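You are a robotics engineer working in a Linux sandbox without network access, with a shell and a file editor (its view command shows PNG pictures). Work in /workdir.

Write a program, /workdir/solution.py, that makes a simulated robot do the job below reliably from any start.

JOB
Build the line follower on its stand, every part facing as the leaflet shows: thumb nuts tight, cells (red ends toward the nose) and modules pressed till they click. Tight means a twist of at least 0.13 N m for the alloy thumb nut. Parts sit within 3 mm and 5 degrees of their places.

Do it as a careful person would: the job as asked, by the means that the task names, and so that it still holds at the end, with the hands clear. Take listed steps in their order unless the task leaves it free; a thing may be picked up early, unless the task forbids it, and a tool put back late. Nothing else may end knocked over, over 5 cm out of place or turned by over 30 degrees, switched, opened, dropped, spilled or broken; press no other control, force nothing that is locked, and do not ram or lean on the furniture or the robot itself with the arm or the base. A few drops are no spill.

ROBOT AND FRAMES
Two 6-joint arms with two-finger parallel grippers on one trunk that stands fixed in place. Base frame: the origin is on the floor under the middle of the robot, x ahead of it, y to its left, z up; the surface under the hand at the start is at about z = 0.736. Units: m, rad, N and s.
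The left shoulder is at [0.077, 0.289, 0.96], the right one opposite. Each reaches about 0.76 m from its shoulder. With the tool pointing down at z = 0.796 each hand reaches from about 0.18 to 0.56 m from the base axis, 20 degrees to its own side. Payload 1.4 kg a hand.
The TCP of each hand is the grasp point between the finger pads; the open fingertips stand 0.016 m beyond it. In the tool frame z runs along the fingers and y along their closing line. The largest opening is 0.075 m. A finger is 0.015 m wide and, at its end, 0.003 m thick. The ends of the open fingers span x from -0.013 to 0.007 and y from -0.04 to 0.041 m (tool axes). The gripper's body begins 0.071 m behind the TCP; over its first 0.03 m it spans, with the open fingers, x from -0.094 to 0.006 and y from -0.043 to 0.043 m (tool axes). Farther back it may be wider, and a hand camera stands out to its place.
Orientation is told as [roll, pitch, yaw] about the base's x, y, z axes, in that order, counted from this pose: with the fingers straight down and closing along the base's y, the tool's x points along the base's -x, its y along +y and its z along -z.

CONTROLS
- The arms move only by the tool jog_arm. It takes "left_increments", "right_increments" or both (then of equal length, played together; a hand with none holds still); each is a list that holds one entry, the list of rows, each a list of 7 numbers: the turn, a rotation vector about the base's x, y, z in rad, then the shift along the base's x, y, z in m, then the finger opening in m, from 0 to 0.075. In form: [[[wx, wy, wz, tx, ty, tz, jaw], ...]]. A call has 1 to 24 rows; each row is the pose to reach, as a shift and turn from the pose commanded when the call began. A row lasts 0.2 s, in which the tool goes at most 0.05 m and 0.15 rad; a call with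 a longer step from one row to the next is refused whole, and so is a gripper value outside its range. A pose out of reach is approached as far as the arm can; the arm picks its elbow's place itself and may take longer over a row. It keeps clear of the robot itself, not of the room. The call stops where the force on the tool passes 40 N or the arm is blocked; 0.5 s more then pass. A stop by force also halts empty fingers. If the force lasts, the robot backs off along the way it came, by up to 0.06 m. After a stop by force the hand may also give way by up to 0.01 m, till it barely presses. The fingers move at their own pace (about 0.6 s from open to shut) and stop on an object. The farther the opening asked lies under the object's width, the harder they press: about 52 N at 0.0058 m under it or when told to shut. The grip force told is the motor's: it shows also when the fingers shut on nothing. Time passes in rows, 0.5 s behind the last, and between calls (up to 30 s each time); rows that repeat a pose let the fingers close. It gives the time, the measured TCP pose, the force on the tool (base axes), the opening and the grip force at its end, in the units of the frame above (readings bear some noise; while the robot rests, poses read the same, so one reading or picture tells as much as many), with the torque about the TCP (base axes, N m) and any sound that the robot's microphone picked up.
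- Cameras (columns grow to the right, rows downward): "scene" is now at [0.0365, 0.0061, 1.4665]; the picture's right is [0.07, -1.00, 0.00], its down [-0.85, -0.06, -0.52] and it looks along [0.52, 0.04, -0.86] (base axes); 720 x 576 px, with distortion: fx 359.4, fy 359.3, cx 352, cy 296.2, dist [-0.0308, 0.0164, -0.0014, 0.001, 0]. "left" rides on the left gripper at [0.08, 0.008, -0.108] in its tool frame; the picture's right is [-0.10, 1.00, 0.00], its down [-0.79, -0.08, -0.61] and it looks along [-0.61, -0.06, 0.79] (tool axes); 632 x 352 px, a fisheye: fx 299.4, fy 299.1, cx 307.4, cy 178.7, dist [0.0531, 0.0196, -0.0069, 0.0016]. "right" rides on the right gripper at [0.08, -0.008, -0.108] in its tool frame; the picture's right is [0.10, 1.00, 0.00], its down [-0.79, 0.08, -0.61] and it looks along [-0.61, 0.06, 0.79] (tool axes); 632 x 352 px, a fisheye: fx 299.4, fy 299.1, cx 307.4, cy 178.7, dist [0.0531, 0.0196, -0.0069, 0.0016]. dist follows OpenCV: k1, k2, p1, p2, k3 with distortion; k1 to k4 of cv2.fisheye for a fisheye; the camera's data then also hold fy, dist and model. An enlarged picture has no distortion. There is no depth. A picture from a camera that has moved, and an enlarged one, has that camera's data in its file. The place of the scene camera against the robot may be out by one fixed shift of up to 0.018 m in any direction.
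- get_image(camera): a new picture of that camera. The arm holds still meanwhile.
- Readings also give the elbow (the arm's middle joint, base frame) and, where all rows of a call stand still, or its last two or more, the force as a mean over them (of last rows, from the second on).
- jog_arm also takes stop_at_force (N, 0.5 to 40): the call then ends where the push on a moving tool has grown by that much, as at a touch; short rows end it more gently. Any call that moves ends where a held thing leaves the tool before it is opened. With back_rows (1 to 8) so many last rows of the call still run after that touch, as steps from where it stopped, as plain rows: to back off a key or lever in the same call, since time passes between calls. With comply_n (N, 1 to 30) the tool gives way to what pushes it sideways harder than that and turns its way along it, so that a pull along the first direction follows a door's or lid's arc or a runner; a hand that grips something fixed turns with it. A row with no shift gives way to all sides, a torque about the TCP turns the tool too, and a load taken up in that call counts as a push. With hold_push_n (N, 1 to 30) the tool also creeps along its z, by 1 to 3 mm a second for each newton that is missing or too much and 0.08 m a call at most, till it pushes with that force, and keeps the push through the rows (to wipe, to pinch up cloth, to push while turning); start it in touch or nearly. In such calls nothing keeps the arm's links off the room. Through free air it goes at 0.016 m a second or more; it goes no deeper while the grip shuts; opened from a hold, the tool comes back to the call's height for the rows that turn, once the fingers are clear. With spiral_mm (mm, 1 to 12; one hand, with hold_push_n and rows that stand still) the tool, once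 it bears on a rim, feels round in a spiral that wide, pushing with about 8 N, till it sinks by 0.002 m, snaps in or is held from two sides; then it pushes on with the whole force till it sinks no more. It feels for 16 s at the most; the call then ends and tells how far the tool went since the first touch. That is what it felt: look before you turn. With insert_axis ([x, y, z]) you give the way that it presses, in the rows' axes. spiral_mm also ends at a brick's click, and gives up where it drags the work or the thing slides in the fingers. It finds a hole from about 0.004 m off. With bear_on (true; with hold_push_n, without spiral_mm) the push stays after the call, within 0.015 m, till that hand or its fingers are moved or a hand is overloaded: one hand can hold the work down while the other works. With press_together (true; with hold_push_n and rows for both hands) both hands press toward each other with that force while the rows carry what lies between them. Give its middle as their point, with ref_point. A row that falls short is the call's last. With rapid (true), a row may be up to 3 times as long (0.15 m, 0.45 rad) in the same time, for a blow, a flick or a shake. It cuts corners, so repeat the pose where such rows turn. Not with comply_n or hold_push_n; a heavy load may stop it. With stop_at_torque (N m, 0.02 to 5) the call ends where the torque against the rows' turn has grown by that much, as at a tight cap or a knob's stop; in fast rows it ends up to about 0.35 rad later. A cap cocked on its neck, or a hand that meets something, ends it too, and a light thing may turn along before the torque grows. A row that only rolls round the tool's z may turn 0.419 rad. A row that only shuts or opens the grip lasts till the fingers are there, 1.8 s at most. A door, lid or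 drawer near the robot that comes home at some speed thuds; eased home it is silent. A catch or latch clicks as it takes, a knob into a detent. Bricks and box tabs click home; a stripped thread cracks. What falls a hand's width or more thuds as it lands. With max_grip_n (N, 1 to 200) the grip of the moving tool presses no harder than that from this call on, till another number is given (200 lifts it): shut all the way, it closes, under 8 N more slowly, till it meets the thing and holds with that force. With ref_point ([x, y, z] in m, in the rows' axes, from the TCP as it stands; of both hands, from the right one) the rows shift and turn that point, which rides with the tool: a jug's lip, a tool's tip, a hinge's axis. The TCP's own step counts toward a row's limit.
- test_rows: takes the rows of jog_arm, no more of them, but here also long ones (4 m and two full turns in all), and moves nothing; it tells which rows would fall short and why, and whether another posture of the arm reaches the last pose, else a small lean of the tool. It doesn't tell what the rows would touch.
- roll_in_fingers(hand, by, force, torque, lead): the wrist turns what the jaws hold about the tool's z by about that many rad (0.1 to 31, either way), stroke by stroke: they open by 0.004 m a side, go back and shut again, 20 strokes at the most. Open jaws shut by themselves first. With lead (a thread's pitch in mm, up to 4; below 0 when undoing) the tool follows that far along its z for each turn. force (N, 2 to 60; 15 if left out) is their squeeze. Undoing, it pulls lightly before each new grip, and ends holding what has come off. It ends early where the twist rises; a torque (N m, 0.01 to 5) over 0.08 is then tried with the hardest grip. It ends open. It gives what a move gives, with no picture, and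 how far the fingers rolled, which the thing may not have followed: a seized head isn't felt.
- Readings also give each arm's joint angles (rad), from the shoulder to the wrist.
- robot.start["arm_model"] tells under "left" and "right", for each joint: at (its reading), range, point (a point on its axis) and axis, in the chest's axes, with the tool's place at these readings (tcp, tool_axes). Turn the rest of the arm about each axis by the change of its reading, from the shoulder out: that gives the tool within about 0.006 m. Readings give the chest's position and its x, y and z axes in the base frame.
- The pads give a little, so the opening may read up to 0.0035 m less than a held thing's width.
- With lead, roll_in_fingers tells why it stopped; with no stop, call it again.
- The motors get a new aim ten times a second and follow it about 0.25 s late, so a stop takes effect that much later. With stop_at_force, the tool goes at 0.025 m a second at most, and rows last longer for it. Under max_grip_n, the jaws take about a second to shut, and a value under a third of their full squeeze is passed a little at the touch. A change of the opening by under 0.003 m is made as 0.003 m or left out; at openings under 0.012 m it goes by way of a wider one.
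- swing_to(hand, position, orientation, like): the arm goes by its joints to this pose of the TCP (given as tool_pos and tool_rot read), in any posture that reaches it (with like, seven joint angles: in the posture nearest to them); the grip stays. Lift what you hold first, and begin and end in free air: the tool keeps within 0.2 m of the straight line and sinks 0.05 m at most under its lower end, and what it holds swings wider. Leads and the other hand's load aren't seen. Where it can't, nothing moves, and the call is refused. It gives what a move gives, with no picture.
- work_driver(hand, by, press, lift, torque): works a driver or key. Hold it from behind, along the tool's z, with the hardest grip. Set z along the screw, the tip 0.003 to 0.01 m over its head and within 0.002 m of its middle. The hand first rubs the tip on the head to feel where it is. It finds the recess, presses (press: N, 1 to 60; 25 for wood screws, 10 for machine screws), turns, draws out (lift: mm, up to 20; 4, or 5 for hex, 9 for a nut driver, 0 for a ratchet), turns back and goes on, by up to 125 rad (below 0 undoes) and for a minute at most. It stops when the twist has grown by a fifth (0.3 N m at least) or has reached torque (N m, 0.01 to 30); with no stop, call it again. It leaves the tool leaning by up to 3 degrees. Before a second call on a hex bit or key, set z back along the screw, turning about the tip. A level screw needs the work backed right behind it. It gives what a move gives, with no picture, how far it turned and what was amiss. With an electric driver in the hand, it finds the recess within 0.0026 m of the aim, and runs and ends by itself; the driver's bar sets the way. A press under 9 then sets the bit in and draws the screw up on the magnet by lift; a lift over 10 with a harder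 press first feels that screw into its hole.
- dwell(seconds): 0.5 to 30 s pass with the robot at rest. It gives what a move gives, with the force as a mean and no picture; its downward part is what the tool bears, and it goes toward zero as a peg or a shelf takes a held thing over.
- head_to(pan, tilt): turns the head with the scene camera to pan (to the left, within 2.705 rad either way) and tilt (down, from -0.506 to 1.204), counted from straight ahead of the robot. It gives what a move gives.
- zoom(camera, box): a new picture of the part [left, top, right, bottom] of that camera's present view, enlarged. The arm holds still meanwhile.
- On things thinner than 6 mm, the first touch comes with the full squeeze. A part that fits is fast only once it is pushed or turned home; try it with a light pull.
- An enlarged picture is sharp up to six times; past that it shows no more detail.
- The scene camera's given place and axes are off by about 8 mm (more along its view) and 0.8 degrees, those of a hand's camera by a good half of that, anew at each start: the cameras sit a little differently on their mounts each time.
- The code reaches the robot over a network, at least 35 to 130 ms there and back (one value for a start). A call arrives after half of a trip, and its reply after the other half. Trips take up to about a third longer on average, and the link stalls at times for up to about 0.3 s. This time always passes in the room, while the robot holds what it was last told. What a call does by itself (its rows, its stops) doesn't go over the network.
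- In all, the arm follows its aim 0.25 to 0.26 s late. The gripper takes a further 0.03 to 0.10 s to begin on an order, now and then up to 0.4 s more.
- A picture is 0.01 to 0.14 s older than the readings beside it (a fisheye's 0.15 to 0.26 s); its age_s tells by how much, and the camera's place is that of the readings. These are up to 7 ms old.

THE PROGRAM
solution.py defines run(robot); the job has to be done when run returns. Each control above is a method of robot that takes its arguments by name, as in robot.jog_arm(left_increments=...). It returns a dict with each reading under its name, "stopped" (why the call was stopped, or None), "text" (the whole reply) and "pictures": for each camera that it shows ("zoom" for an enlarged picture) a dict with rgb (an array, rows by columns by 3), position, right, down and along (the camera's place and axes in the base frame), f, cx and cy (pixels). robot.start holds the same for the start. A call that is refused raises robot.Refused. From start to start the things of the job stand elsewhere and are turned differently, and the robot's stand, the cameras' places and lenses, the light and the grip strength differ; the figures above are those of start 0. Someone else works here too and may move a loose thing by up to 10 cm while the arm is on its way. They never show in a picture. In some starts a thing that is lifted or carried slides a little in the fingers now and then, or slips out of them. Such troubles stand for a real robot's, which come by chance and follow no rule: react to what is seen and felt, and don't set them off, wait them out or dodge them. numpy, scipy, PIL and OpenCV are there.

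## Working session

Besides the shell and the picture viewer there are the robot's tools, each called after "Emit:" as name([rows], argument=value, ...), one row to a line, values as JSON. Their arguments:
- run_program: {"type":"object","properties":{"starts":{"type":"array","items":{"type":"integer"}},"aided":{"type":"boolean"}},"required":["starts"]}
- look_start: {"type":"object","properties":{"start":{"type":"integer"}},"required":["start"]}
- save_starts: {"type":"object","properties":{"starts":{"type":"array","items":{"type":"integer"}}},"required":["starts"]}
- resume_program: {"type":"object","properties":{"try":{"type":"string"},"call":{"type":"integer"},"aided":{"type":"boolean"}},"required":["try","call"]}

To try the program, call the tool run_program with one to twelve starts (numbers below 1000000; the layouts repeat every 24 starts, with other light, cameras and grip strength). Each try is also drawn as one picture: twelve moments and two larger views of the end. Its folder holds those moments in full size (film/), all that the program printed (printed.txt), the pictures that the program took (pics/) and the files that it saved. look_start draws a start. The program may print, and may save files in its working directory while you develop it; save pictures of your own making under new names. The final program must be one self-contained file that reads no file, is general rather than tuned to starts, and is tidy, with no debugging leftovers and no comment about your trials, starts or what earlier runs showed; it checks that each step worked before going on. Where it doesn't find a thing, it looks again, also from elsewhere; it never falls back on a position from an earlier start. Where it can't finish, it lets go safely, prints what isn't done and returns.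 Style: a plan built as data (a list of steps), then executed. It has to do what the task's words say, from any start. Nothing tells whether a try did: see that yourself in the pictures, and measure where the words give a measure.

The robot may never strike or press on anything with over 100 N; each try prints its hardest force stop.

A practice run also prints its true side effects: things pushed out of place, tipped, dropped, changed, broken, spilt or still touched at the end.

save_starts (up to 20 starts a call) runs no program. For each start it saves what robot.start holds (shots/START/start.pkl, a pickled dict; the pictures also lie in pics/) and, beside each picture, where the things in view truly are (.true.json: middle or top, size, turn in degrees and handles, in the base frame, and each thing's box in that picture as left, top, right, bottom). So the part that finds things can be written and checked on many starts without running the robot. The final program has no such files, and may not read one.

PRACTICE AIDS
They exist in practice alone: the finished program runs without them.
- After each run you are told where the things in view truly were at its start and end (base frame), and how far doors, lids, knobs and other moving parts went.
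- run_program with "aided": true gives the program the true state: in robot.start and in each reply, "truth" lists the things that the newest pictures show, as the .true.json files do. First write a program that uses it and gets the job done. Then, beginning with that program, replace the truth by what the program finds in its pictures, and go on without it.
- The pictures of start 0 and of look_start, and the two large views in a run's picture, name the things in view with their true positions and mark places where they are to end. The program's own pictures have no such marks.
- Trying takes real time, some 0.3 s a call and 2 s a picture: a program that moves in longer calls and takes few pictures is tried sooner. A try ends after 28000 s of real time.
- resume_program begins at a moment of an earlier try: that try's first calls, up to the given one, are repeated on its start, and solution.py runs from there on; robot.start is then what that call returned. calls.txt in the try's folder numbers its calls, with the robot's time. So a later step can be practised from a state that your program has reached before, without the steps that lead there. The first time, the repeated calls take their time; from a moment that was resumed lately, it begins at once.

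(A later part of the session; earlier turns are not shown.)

View /workdir/pics/m1.png

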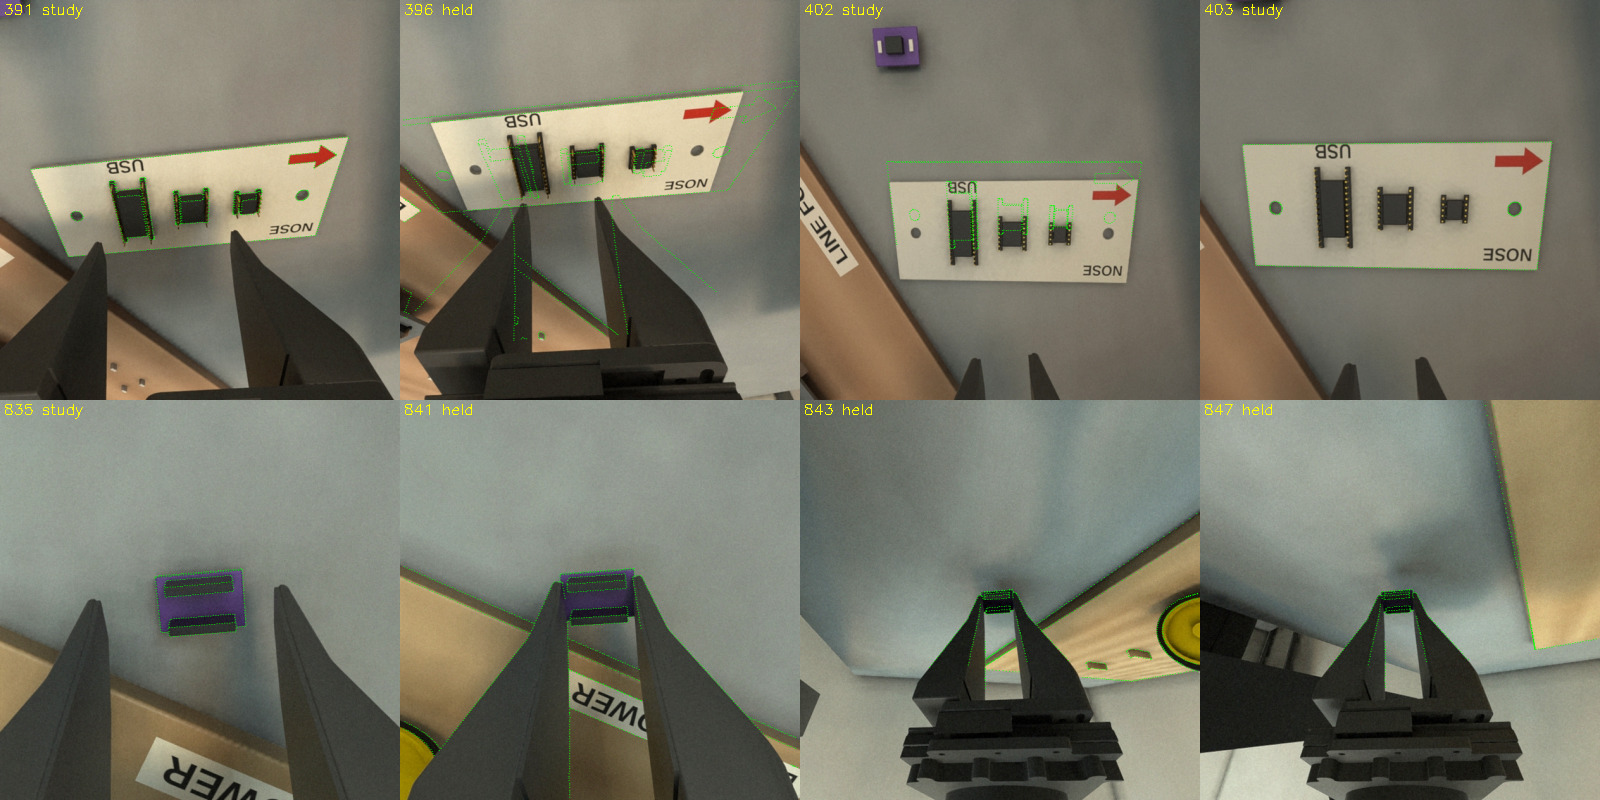

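```bash
cd /workdir/dev; f(){ sed 's/^\[\([0-9]*\) [0-9]*s\]/\1/'; }; echo "## 68"; ./L 048_start68 110 | grep -E "prodded 33|STEP (4|5|9|10)|stop .*True" | awk '/STEP 4/,0' | awk '/prodded/ {if (++n%2) next} {print}' | sed 's/True.*along//' | f | head -30; echo "## 69";  ./L 048_start69 110 | grep -E "prodded" | awk '{printf "%s:%s ",$4,$5}'; echo; echo "## 53"; ./L 048_start53 120 | awk '/STEP 12/,/STEP 13/' | grep -E "pressed|prodded|seen|TROUB|stop .*True|located" | f
```

```text
## 68
318 === STEP 4 far cell
330 stop 0.75  [0.17 0.17 -0.97] 34.0
356 prodded 33 0 [-1.18 0.22 0.12 -1.7 -1.58 -5.1] [2.43 2.82 2.61]
386 === STEP 5 near cell
410 stop 1.36  [-0. 0.18 -0.98] 34.0
446 stop 5.19  [-0. 0.58 -0.81] 59.0
485 stop 0.0  [0.01 -0. -1.] 33.8
655 stop 4.01  [0.13 0.49 -0.86] 33.8
752 === STEP 9 buzzer
778 stop 3.95  [0. 0.34 -0.94] 32.0
802 prodded 33 0 [-0.38 -0.31 -0.03 1.64 1.73 0.93] [-1.14 -0.11 1.2]
878 stop 4.85  [0. 0.33 -0.94] 26.0
900 prodded 33 0 [-0.21 -0.71 0.06 1.08 0.28 1.02] [0.95 -0.37 0.8]
972 stop 5.4  [0.34 0. -0.94] 32.0
991 prodded 33 0 [-0.85 1.51 0.51 -4.75 0.68 -1.2] [1.11 1.73 2.21]
1058 === STEP 10 driver
1086 stop 6.18  [0. 0.35 -0.94] 30.0
1108 prodded 33 0 [0.54 -0.44 0.07 0.65 2.34 0.58] [0.59 -0.1 2.2]
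1175 stop 5.07  [-0.63 0. -0.78] 44.0
1195 prodded 33 0 [0.16 -1.34 -0.76 2.97 0.58 -1.74] [1.3 -6.41 -0.61]
1281 stop 6.58  [-0. 0.34 -0.94] 30.0
1300 prodded 33 0 [0.16 0.04 -0.17 0.54 2.2 1.07] [-2.44 -3.54 -0.71]
1371 stop 6.89  [0.35 -0.01 -0.94] 44.0
1391 prodded 33 0 [0.36 0.35 0.13 -0.14 3.02 3.54] [-1.61 -2.26 1.59]
## 69
20:0 27:0 33:1 33:1 20:1 27:1 20:1 27:1 20:1 27:1 20:1 27:1 20:0 27:0 33:1 33:1 20:1 27:1 20:0 27:0 33:0 33:0 20:1 27:1 
## 53
636 stop 0.32 True [-78.2 0. 41.95] tilt 0.0 along [0.17 -0. -0.99] 61.0
643 seen [-0.45 0.24 -0.09 -0.15 -1.15 0.82]
644 pressed 19 0 [-0.61 0.43 -0.08 -0.65 -1.24 0.21] [-1.21 -3.74 -0.72]
645 seen [-0.21 0.02 -0.23 -0.12 1.99 1.89]
649 seen [-0.97 0.16 -0.34 -0.64 -1.05 0.91]
650 pressed 26 0 [-1.03 0.23 -0.34 -0.88 -1.29 0.46] [0.91 1.95 1.01]
651 seen [-1.01 0.44 -0.37 -0.81 -1.17 -0.23]
652 pressed 31 0 [-1.11 0.46 -0.37 -0.89 -1.47 -0.01] [-0.56 -1.28 0.99]
653 seen [-1.07 0.37 -0.4 -0.74 -1.15 -0.18]
654 pressed 31 0 [-0.94 0.37 -0.43 -0.83 -1.12 0.16] [-0.79 0.14 1.]
655 seen [-0.96 0.3 -0.46 -0.69 -1.09 -0.23]
658 located range sensor 0.83 [0.08 0.29 -0.19 -0.58 -1. -2.32]
662 prodded 20 0 [0.32 -0.05 0.19 -0. 0.81 0.55] [0.1 -1.9 -0.41]
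663 prodded 27 0 [0.26 -0.03 0.17 -0.04 0.63 0.46] [-0.59 -1.67 -0.61]
664 prodded 33 0 [0.11 0. 0.17 -0.01 0.79 0.51] [0.27 -0.72 0.89]
665 prodded 33 0 [-0.02 0.04 0.17 0.02 0.92 0.51] [0.27 3.09 0.62]
666 TROUBLE the range sensor does not click
669 located range sensor 0.84 [-0. -0.01 -0.19 -0.07 -0.14 -0.25]
674 stop 0.84 True [-78.2 0. 41.95] tilt 0.0 along [0.17 -0. -0.99] 61.0
684 pressed 19 0 [-0.7 0.28 -0.62 -0.98 -1.3 -0.43] [-0.71 -0.27 1.3]
685 seen [-0.68 0.23 -0.6 -1.13 -1.23 -0.96]
690 seen [-0.83 0.1 -0.49 -0.8 -1.01 0.92]
691 pressed 26 0 [-0.8 0.19 -0.49 -1.24 -1.53 -0.53] [-0.37 -1.18 -0.21]
692 seen [-0.85 0.2 -0.49 -1.17 -1.79 -0.98]
698 pressed 31 0 [-0.9 0.51 -0.29 -1.35 -1.01 -0.8] [-0.79 0.03 1.4]
699 seen [-0.83 0.15 -0.25 -1.14 -1.06 -1.14]
706 pressed 31 0 [-1.09 0.23 -0.48 -0.91 -0.93 -1.27] [-0.2 -0.11 2.2]
707 seen [-1.13 0.03 -0.54 -0.81 -1.61 -1.09]
715 located range sensor 0.81 [0.12 0.3 0.06 -0.42 -1.53 -2.34]
719 prodded 20 0 [-0.27 -0.26 -0.23 1.49 -0.16 0.64] [-0.09 2. 0.82]
720 prodded 27 0 [-0.35 -0.24 -0.22 1.49 -0.17 0.63] [-0.01 1.49 1.51]
721 prodded 33 0 [-0.39 -0.23 -0.22 1.45 -0.32 0.6] [0.02 0.39 0.7]
722 prodded 33 0 [-0.54 -0.19 -0.22 1.5 -0.11 0.63] [0.39 1.47 1.91]
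723 TROUBLE the range sensor does not click
726 located range sensor 0.7 [-0.7 -1.5 0.72 0.7 -1.64 0.41]
733 stop 1.16 True [-78.2 -0. 41.95] tilt 0.0 along [0.2 -0. -0.98] 61.0
740 seen [-0.71 0.47 0.46 0.1 -0.03 1.19]
741 pressed 19 1 [-0.76 0.48 0.46 0.22 0.09 0.16] [-0.83 -0.77 1.9]
742 pressed 26 1 [-0.85 0.42 0.45 0.39 -0.27 -0.] [-1.4 -1.83 0.09]
745 located range sensor 0.7 [-0.97 -0.32 0.21 0.28 0.6 -0.27]
```

```bash
cd /workdir/dev; wc -l src/*; cat build.py
```

```text
   119 src/a_math.py
    80 src/b_solid.py
   211 src/c_kit.py
   279 src/d_vision.py
   363 src/e_arm.py
   168 src/f_eye.py
   118 src/g_room.py
   272 src/g_sight.py
   167 src/h_world.py
   144 src/i_search.py
   266 src/j_grips.py
   182 src/k_handle.py
   172 src/l_fit.py
   117 src/m_nut.py
   195 src/n_plan.py
  2853 total
import sys,glob,base64,zlib,os,re
s='\n\n'.join(open(f).read().rstrip()+'\n' for f in sorted(glob.glob('/workdir/dev/src/*.py')))
args=sys.argv[1:]
if args:
    s=s.replace('\ndef run(robot):','\ndef real_run(robot):')
    s+=open('/workdir/dev/harness.py').read();first=0;blob=None
    for a in args:
        if a.endswith('.pkl'):
            first=int(re.search(r'cp_(\d+)_',a).group(1));blob=base64.b64encode(zlib.compress(open(a,'rb').read())).decode();print('resume',a.split('/')[-2],first)
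        else: s+='\n'+open('/workdir/dev/'+a).read()
    s+=f'\nFIRST_CALL={first}\nBLOB={blob!r}\n'
if not args: s=''.join(l for l in s.splitlines(True) if not l.rstrip().endswith('#D'))
open('/workdir/solution.py','w').write(s);compile(s,'solution.py','exec')
```

```bash
cd /workdir/dev; cat src/j_grips.py
```

```text
# ----------------------------------------------------------------------------
# Ways to grip the parts, and journeys from where they lie to where they belong
# ----------------------------------------------------------------------------


@dataclass(frozen=True)
class Pinch:
    """Two opposite faces of a part (mm): where they lie along an axis, and, in the other two axes,
    the rectangle that the pads can bear on and the places for the fingertips, each with a cost.
    For a pinch across two edges, these axes are slanted by so many degrees about x and y."""
    axis: int
    faces: tuple
    patch: tuple
    anchors: tuple
    slant: tuple = (0, 0)


def board_pinches(width, length):
    def anchors(half):
        return (0, 9.3, 0), (-0.4 * half, 9.3, 0.4), (0.4 * half, 9.3, 0.4)
    return [Pinch(0, (-width / 2, width / 2), (-length / 2, length / 2, 8.5, 10.1), anchors(min(length, 28) / 2)),
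            Pinch(1, (-length / 2, length / 2), (-width / 2, width / 2, 8.5, 10.1), anchors(width / 2))]


PINCHES = {
    "line sensor": board_pinches(16, 24),
    "buzzer": [*board_pinches(16, 16), *[Pinch(axis, (-1.9 * side, 15.1 * side), (-4, 4, 11.5, 11.5), ((0, 11.5, 8),), np.multiply(slant, side))
                                         for axis, slant in enumerate([(0, -34), (34, 0)]) for side in SIDES]],
    "driver": [*board_pinches(20, 28), Pinch(1, (5.6, 12.6), (-8, 8, 10.1, 18), ((0, 17, 8),))],
    "controller": [board_pinches(18, 45)[0], Pinch(1, (-23.5, 22.5), (-4, 4, 8.5, 11), ((0, 9.7, 1),)),
                   *[Pinch(1, (-19, 19), (x - 1.25, x + 1.25, 0, 8.5), ((x, 2.5, 1), (x, 4, 1))) for x in (-7.6, 7.6)]],
    "range sensor": [Pinch(1, (-22.5, 22.5), (3.1, 4.7, 10.1, 30.9), ((3.9, 16, 0), (3.9, 20.5, 0), (3.9, 25, 0.3))),
                     Pinch(0, (-8.2, 4.7), (7, 19, 15, 26), ((11, 20.5, 1.5),)),
                     Pinch(0, (-8.2, 4.7), (-19, -7, 15, 26), ((-11, 20.5, 1.5),)),
                     Pinch(2, (0, 30.9), (3.5, 5.5, -12, 12), ((4.4, 0, 2),))],
    "thumb nut": [Pinch(0, (-8.9, 8.9), (0, 0, 3, 12), ((0, 7.5, 0), (0, 5, 0.1), (0, 10, 0.1)))],
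    "cell": [Pinch(1, (-9, 9), (-30, 30, 0, 0), ((0, 0, 0), *[(x, 0, abs(x) / 2) for x in (-26, -16, 16, 26)]))],
    "drive unit": [Pinch(0, (-12.3, 12.3), (-50, -2, 0, 0), ((-36, 0, 0),)),
                   Pinch(0, (-30, 30), (-64.5, -58.5, 0, 0), ((-61.5, 0, 0),)),
                   Pinch(1, (-65.5, -57.5), (-10, 10, 15, 28), ((0, 22, 0),))],
    "clamp bar": [Pinch(0, (-9, 9), (-42, 42, 0, 6), ((0, 3, 0), *[(y, 3, abs(y) / 60) for y in (-28, -20, 20, 28)]))],
    "deck": [Pinch(1, (-29, 29), (-74, 74, 0, 3), ((0, 1.5, 0), (-20, 1.5, 0.6), (20, 1.5, 0.6)))],
}
ROOMS = ((8 * MM, 0.0), (5 * MM, 0.3), (2.5 * MM, 1.2))
TIPPINGS = ((0, 0.0), (12 * DEG, 1.5), (21 * DEG, 9.0), (35 * DEG, 50.0))
SKEWS = np.arange(-40, 41, 8) * DEG
STOP_COST = 4.0


@dataclass
class Grips:
    """Poses of the tool in a part's frame, each with the widest opening that the part itself leaves room for."""
    poses: np.ndarray
    widths: np.ndarray
    costs: np.ndarray
    widest: np.ndarray


def pierces(solid, points):
    """Whether any of some points (..., n, 3) is inside a solid."""
    return np.any([np.any(np.all(points @ solid.planes[a:b, :3].T < solid.planes[a:b, 3], axis=-1), axis=-1)
                   for a, b in zip(solid.plane_at, solid.plane_at[1:])], axis=0)


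def socket_grips():
    """The fingertips stand on the deck and close on its two rear sockets; so the hand may lean, and reaches farther."""
    poses = [frame(rot_x(lean * DEG) @ rot_z(np.pi / 2) @ TOOL_DOWN) for lean in range(0, 46, 5)]
    soles = [min(apply(pose, FINGERTIPS), key=lambda point: point[2]) * [0, 1, 1] for pose in poses]
    return [(shift(*(np.array([13.5, 0, 2.5]) * MM - sole)) @ pose, 48.7 * MM, 3.5, 59 * MM)
            for pose, sole in zip(poses, soles)]


@cache
def grips_of(kind, spacing=10):
    poses, widths, costs = [], [], []
    for pinch in PINCHES[kind]:
        axes = rot(np.radians([*pinch.slant, 0])).T
        closing, flat = axes[pinch.axis], np.delete(axes, pinch.axis, 0)
        middle, width = closing * np.mean(pinch.faces) * MM, np.ptp(pinch.faces) * MM
        u0, u1, v0, v1 = pinch.patch
        patch = np.mgrid[u0:u1 + 0.1:0.5, v0:v1 + 0.1:0.5].reshape(2, -1).T * MM @ flat + middle
        for angle, side, (u, v, cost) in itertools.product(np.arange(0, 360, spacing) * DEG, SIDES, pinch.anchors):
            along = -np.array([np.sin(angle), np.cos(angle)]) @ flat
            R = np.c_[np.cross(side * closing, along), side * closing, along]
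            least = np.inf
            for past in (0, 2, 4.5, 8):
                pose = frame(R, np.array([u, v]) * MM @ flat + middle - R @ [-MM, 0, (15.5 - past) * MM])
                x, _, z = apply(inverse(pose), patch).T / MM
                on_pad = (z < 14.3) & (z > -8) & (x < 5.5) & (x > -5.3 + 0.82 * (z - 14.7))
                length = np.sqrt(12 * (x[on_pad].var() + z[on_pad].var())) if on_pad.any() else 0
                deep = 15.5 - z[on_pad].min() if on_pad.any() else 0
                total = cost + 7 / max(length, 0.1) + 3 / max(deep, 0.1)
                if length > 4 and deep > 3 and total < least - 0.05:
                    least = total
                    poses, widths, costs = poses + [pose], widths + [width], costs + [total]
    poses, widths, costs = np.array(poses), np.array(widths), np.array(costs)
    strays = [FINGERTIPS + np.array([x, 0, z]) * 2 * MM for x, z in ((0, 0), (-1, 0), (-0.7, 0.7), (0, 1), (0.7, 0.7), (1, 0))]
    fingers = opened(np.vstack([*strays, FINGER_ROOTS]), widths + 0.002)
    free = ~(pierces(SOLIDS[kind], apply(poses, fingers)) | pierces(SOLIDS[kind], apply(poses, HAND_BODY[::2] + 0.004 * UP)))
    found = list(zip(poses[free], widths[free], costs[free], itertools.repeat(OPEN)))
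    found += socket_grips() if kind == "deck" else []
    return Grips(*map(np.array, zip(*found)))


def tools_at(kind, pose, grips, tipping=0.0):
    """The tool's pose for each likeness of a part's pose (rows) and each grip (columns).

    A tool that would lean far can lean less by tipping the part onto an edge, from where it settles by itself.
    """
    tools = (pose @ SYMMETRIES[kind])[:, None] @ grips.poses
    if not tipping:
        return tools
    tipped = tools @ frame(rot_y(-np.sign(tools[..., 2, 0]) * tipping))
    outline = apply(inverse(grips.poses), SOLIDS[kind].corners)
    tipped[..., :2, 3] += np.einsum("lgab,gb->lga", (tools - tipped)[..., :2, :3], outline.mean(1))
    tipped[..., 2, 3] += np.subtract(*(np.einsum("lgb,gnb->lgn", T[..., 2, :3], outline).min(2) for T in (tools, tipped)))
    return np.where(tools[..., 2:3, 2:3] > -np.cos(38 * DEG), tipped, np.eye(4))


def holds(hand, tools, grips, terrain, leeway=0.0, care=1, rise=0.03):
    """What it costs to hold a part with each of these tool poses (infinite where it cannot be done),
    and how far the fingers may open there. Care puts more weight on an easy posture and a free view."""
    costs, openings = np.full(tools.shape[:2], np.inf), np.zeros(tools.shape[:2])
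    at = np.array(np.nonzero((tools[..., 2, 2] < -0.45) & (np.abs(tools[..., 2, 1]) < 0.62)))
    at = at[:, terrain.clearance(apply(tools[tuple(at)], HAND_OUTLINE), 7) > 0.004 - 3 * leeway]
    q = hand.calibration.rough_joints(tools[tuple(at)] + np.multiply.outer([0, rise], shift(z=1) - np.eye(4))[:, None])
    effort = strain(q, 50 * leeway).max(0)
    at, q, effort = at[:, effort < 1], q[0, effort < 1], effort[effort < 1]
    if not len(q):
        return costs, openings
    tool, width = tools[tuple(at)], grips.widths[at[1]]
    body = np.minimum(terrain.clearance(apply(tool, HAND_BODY), 7) - 0.004, plinth_clearance(hand, q)) + 3 * leeway
    body = np.minimum(body, terrain.clearance(arm_spine(hand.calibration, q), ARM_RADIUS + 5) - ARM_RADIUS * MM + 10 * leeway)
    flatness = np.linalg.norm(tool[:, :2, :3] @ unit(SIGHT_LINE[-1] - SIGHT_LINE[0]), axis=1)
    cost = (8 * (care - 1) * np.maximum(flatness - 0.6, 0) ** 2 + 3 * tool[:, 2, 1] ** 2
            + care * (3 * effort ** 2 + (np.arccos(np.minimum(-tool[:, 2, 2], 1)) / 0.8) ** 2)
            + np.where(body > 0, np.clip(1 - body / 0.01, 0, 1), np.inf) + 2 * care * (terrain.clearance(apply(tool, SIGHT_LINE)) < 0))
    for mishap in hand.mishaps:
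        cost += 2.5 * np.exp(-np.sum((difference(tool, mishap) / np.repeat([0.25, 0.04], 3)) ** 2, axis=1))
    tips = terrain.clearance(apply(tool, opened(FINGERTIPS, width + 0.001)))
    for room, price in ROOMS[::-1]:
        opening = np.minimum(width + 2 * room, grips.widest[at[1]])
        tips = np.minimum(tips, terrain.clearance(apply(tool, opened(FINGERTIPS, opening)), 0 if leeway else 1))
        roots = terrain.clearance(apply(tool, opened(FINGER_ROOTS, opening)), 2 if leeway else 3)
        total = cost + price + np.where(np.minimum(tips, roots - MM) > 0.4 * MM - leeway, np.clip(1 - tips / 0.002, 0, 2), np.inf)
        better = total < costs[tuple(at)]
        costs[tuple(at[:, better])], openings[tuple(at[:, better])] = total[better], opening[better]
    return costs, openings


def free_places(kind, terrain):
    """A few places before the chassis where a part can be put down, with level ground and room round them."""
    radius = int(np.max(np.linalg.norm(SOLIDS[kind].corners - SOLIDS[kind].middle, axis=1)) / MM) + 8
    cells = np.mgrid[-0.3:0.31:0.01, -0.31:-0.04:0.01, 0:0.005:0.01].reshape(3, -1).T
    level = np.where(over_board(cells), 0, TABLE)
    to_edge = np.abs(cells[:, 1] - BOARD_LOW[1]) / MM
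    cost = np.where((to_edge > radius) & (terrain.height(cells, radius) < level + MM), 0.0, np.inf)
    for reach, price in ((25, 1.0), (50, 0.5)):
        cost += price * np.clip((terrain.height(cells, radius + reach) - level) / 0.02, 0, 1.5)
    places = []
    for x in (0.02, 0.17, -0.15):
        best = np.argmin(cost + np.linalg.norm(cells - [x, -0.19, 0], axis=1) / 0.08)
        if np.isfinite(cost[best]):
            places.append(cells[best])
            cost[np.linalg.norm(cells - cells[best], axis=1) < 0.06] = np.inf
    return places


@dataclass
class Start:
    """How a part is taken up; the shutting fingers turn it on the spot by the skew."""
    cost: float
    hand: Hand
    grip: np.ndarray
    width: float
    opening: float
    widest: float
    skew: float


class Journey:
    """The cheapest way to bring a part to its goal, with as many stops on the bench for a new grip as it takes."""

    def __init__(self, shop, part, goal):
        self.hands, self.part, self.terrain = shop.hands, part, shop.terrain(part)
        self.grips, self.stops, self.remaining = grips_of(part.kind), [goal], np.zeros(1)
        self.charted, self.widest = False, OPEN
        self.onward = {hand: self.costs(hand, goal) + self.grips.costs for hand in self.hands}

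    def costs(self, hand, pose, tipping=0.0):
        tools = tools_at(self.part.kind, pose, self.grips, tipping)
        return holds(hand, tools, self.grips, self.terrain, 0, self.care(pose))[0].min(0)

    def care(self, pose):
        """An upright hand on a bent arm is steadiest, which counts at the goal, and most where a part is to be pressed."""
        return 1 if pose is not self.stops[0] else 7 if self.part.kind in SOCKETS else 1.5 if self.part.kind == "drive unit" else 4

    def chart(self):
        """Work out what the rest of the journey costs from each way of lying at each free place."""
        kind, self.charted = self.part.kind, True
        for place in free_places(kind, self.terrain):
            for R, firm in stances(kind):
                self.stops += [lying(kind, turn, place, self.terrain) for turn in headings(kind, R, 30 * DEG) if firm]
        leaving, arriving = {}, {}
        for hand in self.hands:
            costs = np.array([[self.costs(hand, stop, tipping) + price for stop in self.stops] for tipping, price in TIPPINGS[:-1]])
            leaving[hand], arriving[hand] = costs[0], np.vstack([costs[0, :1], costs.min(0)[1:]])
        self.remaining = np.r_[0, np.full(len(self.stops) - 1, np.inf)]
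        for _ in range(5):
            self.remaining[1:] = STOP_COST + np.min([(leaving[hand] + self.onward[hand]).min(1) for hand in self.hands], 0)[1:]
            self.onward = {hand: (arriving[hand] + self.remaining[:, None]).min(0) + self.grips.costs for hand in self.hands}
        self.remaining = np.minimum(self.remaining, 10 * STOP_COST)

    def cheapest(self, grips, onward, skew=0.0):
        """The best start with some grips, given what each hand's way onward costs with each of them."""
        kind, starts = self.part.kind, []
        tools = tools_at(kind, turn_about(rot_z(skew), self.part.middle) @ self.part.pose, grips)
        for hand in self.hands:
            costs, openings = holds(hand, tools, grips, self.terrain)
            roomy = (openings - 0.002) * np.cos(skew) > grips.widths + 0.014 * abs(np.sin(skew))
            turning = 0.1 * (3 - np.sum(tools[..., :3, :3] * hand.pose[:3, :3], axis=(2, 3)))
            costs += onward[hand] + turning + np.where(roomy, abs(skew) / 0.15, np.inf)
            at = likeness, k = np.unravel_index(np.argmin(costs), costs.shape)
            starts.append(Start(costs[at], hand, SYMMETRIES[kind][likeness] @ grips.poses[k], grips.widths[k],
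                                openings[at], grips.widest[k], skew))
        return min(starts, key=lambda start: start.cost)

    def best_start(self):
        return self.cheapest(self.grips, self.onward)

    def any_start(self, spacing=10, skews=(0,)):
        """The easiest way to take the part up, wherever it may lead."""
        grips = grips_of(self.part.kind, spacing)
        return min((self.cheapest(grips, dict.fromkeys(self.hands, grips.costs), skew) for skew in skews), key=lambda start: start.cost)

    def start(self):
        if self.best_start().cost > STOP_COST + 3 and not self.charted:
            self.chart()
        start = self.best_start()
        if not np.isfinite(start.cost):
            start = self.any_start(2.5, SKEWS)
        self.widest = start.widest
        say('start', self.part.kind, start.cost, start.hand.hand, 'width', start.width / MM, start.opening / MM, 'skew', start.skew / DEG, 'along', (self.part.pose @ start.grip)[:3, 2], 'tip', apply(start.grip, np.array([0, 0, .016])) / MM, len(self.stops))  #D
        return start

    def next_stop(self, hand, aside=False):
        """Where the hand takes the part as it holds it now (at worst, back): the pose, whether it is the goal, and how far to open."""
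        if aside and not self.charted:
            self.chart()
        grip, best = Grips(*(np.array([value]) for value in (inverse(hand.hold), hand.width, 0, self.widest))), (np.inf,)
        for (tipping, price), k in itertools.product(TIPPINGS, np.argsort(self.remaining)):
            if self.remaining[k] + price < best[0] and (k or not (aside or tipping)):
                tools = tools_at(self.part.kind, self.stops[k], grip, tipping)
                drop = np.clip(-self.terrain.clearance(apply(tools, opened(FINGERTIPS, hand.width))), 0, 0.008 * bool(k))
                tools[..., 2, 3] += drop
                costs, openings = holds(hand, tools, grip, self.terrain, 1.5 * MM, self.care(self.stops[k]))
                costs += (drop / 0.003) ** 2
                cost, at = costs.min() + price + self.remaining[k], (np.argmin(costs), 0)
                best = (cost, tools[at] @ hand.hold, k == 0, openings[at]) if cost < best[0] else best
        if len(best) == 1 and not self.charted:
            self.chart()
            return self.next_stop(hand)
        if len(best) == 1:
            return self.part.pose, False, min(hand.width + 0.008, self.widest)
        say('stop', best[0], best[2], apply(best[1], self.part.solid.middle) / MM, 'tilt', np.degrees(np.arccos(np.clip(best[1][2, 2], -1, 1))), 'along', (best[1] @ inverse(hand.hold))[:3, 2], best[3] / MM)  #D
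        return best[1:]
```

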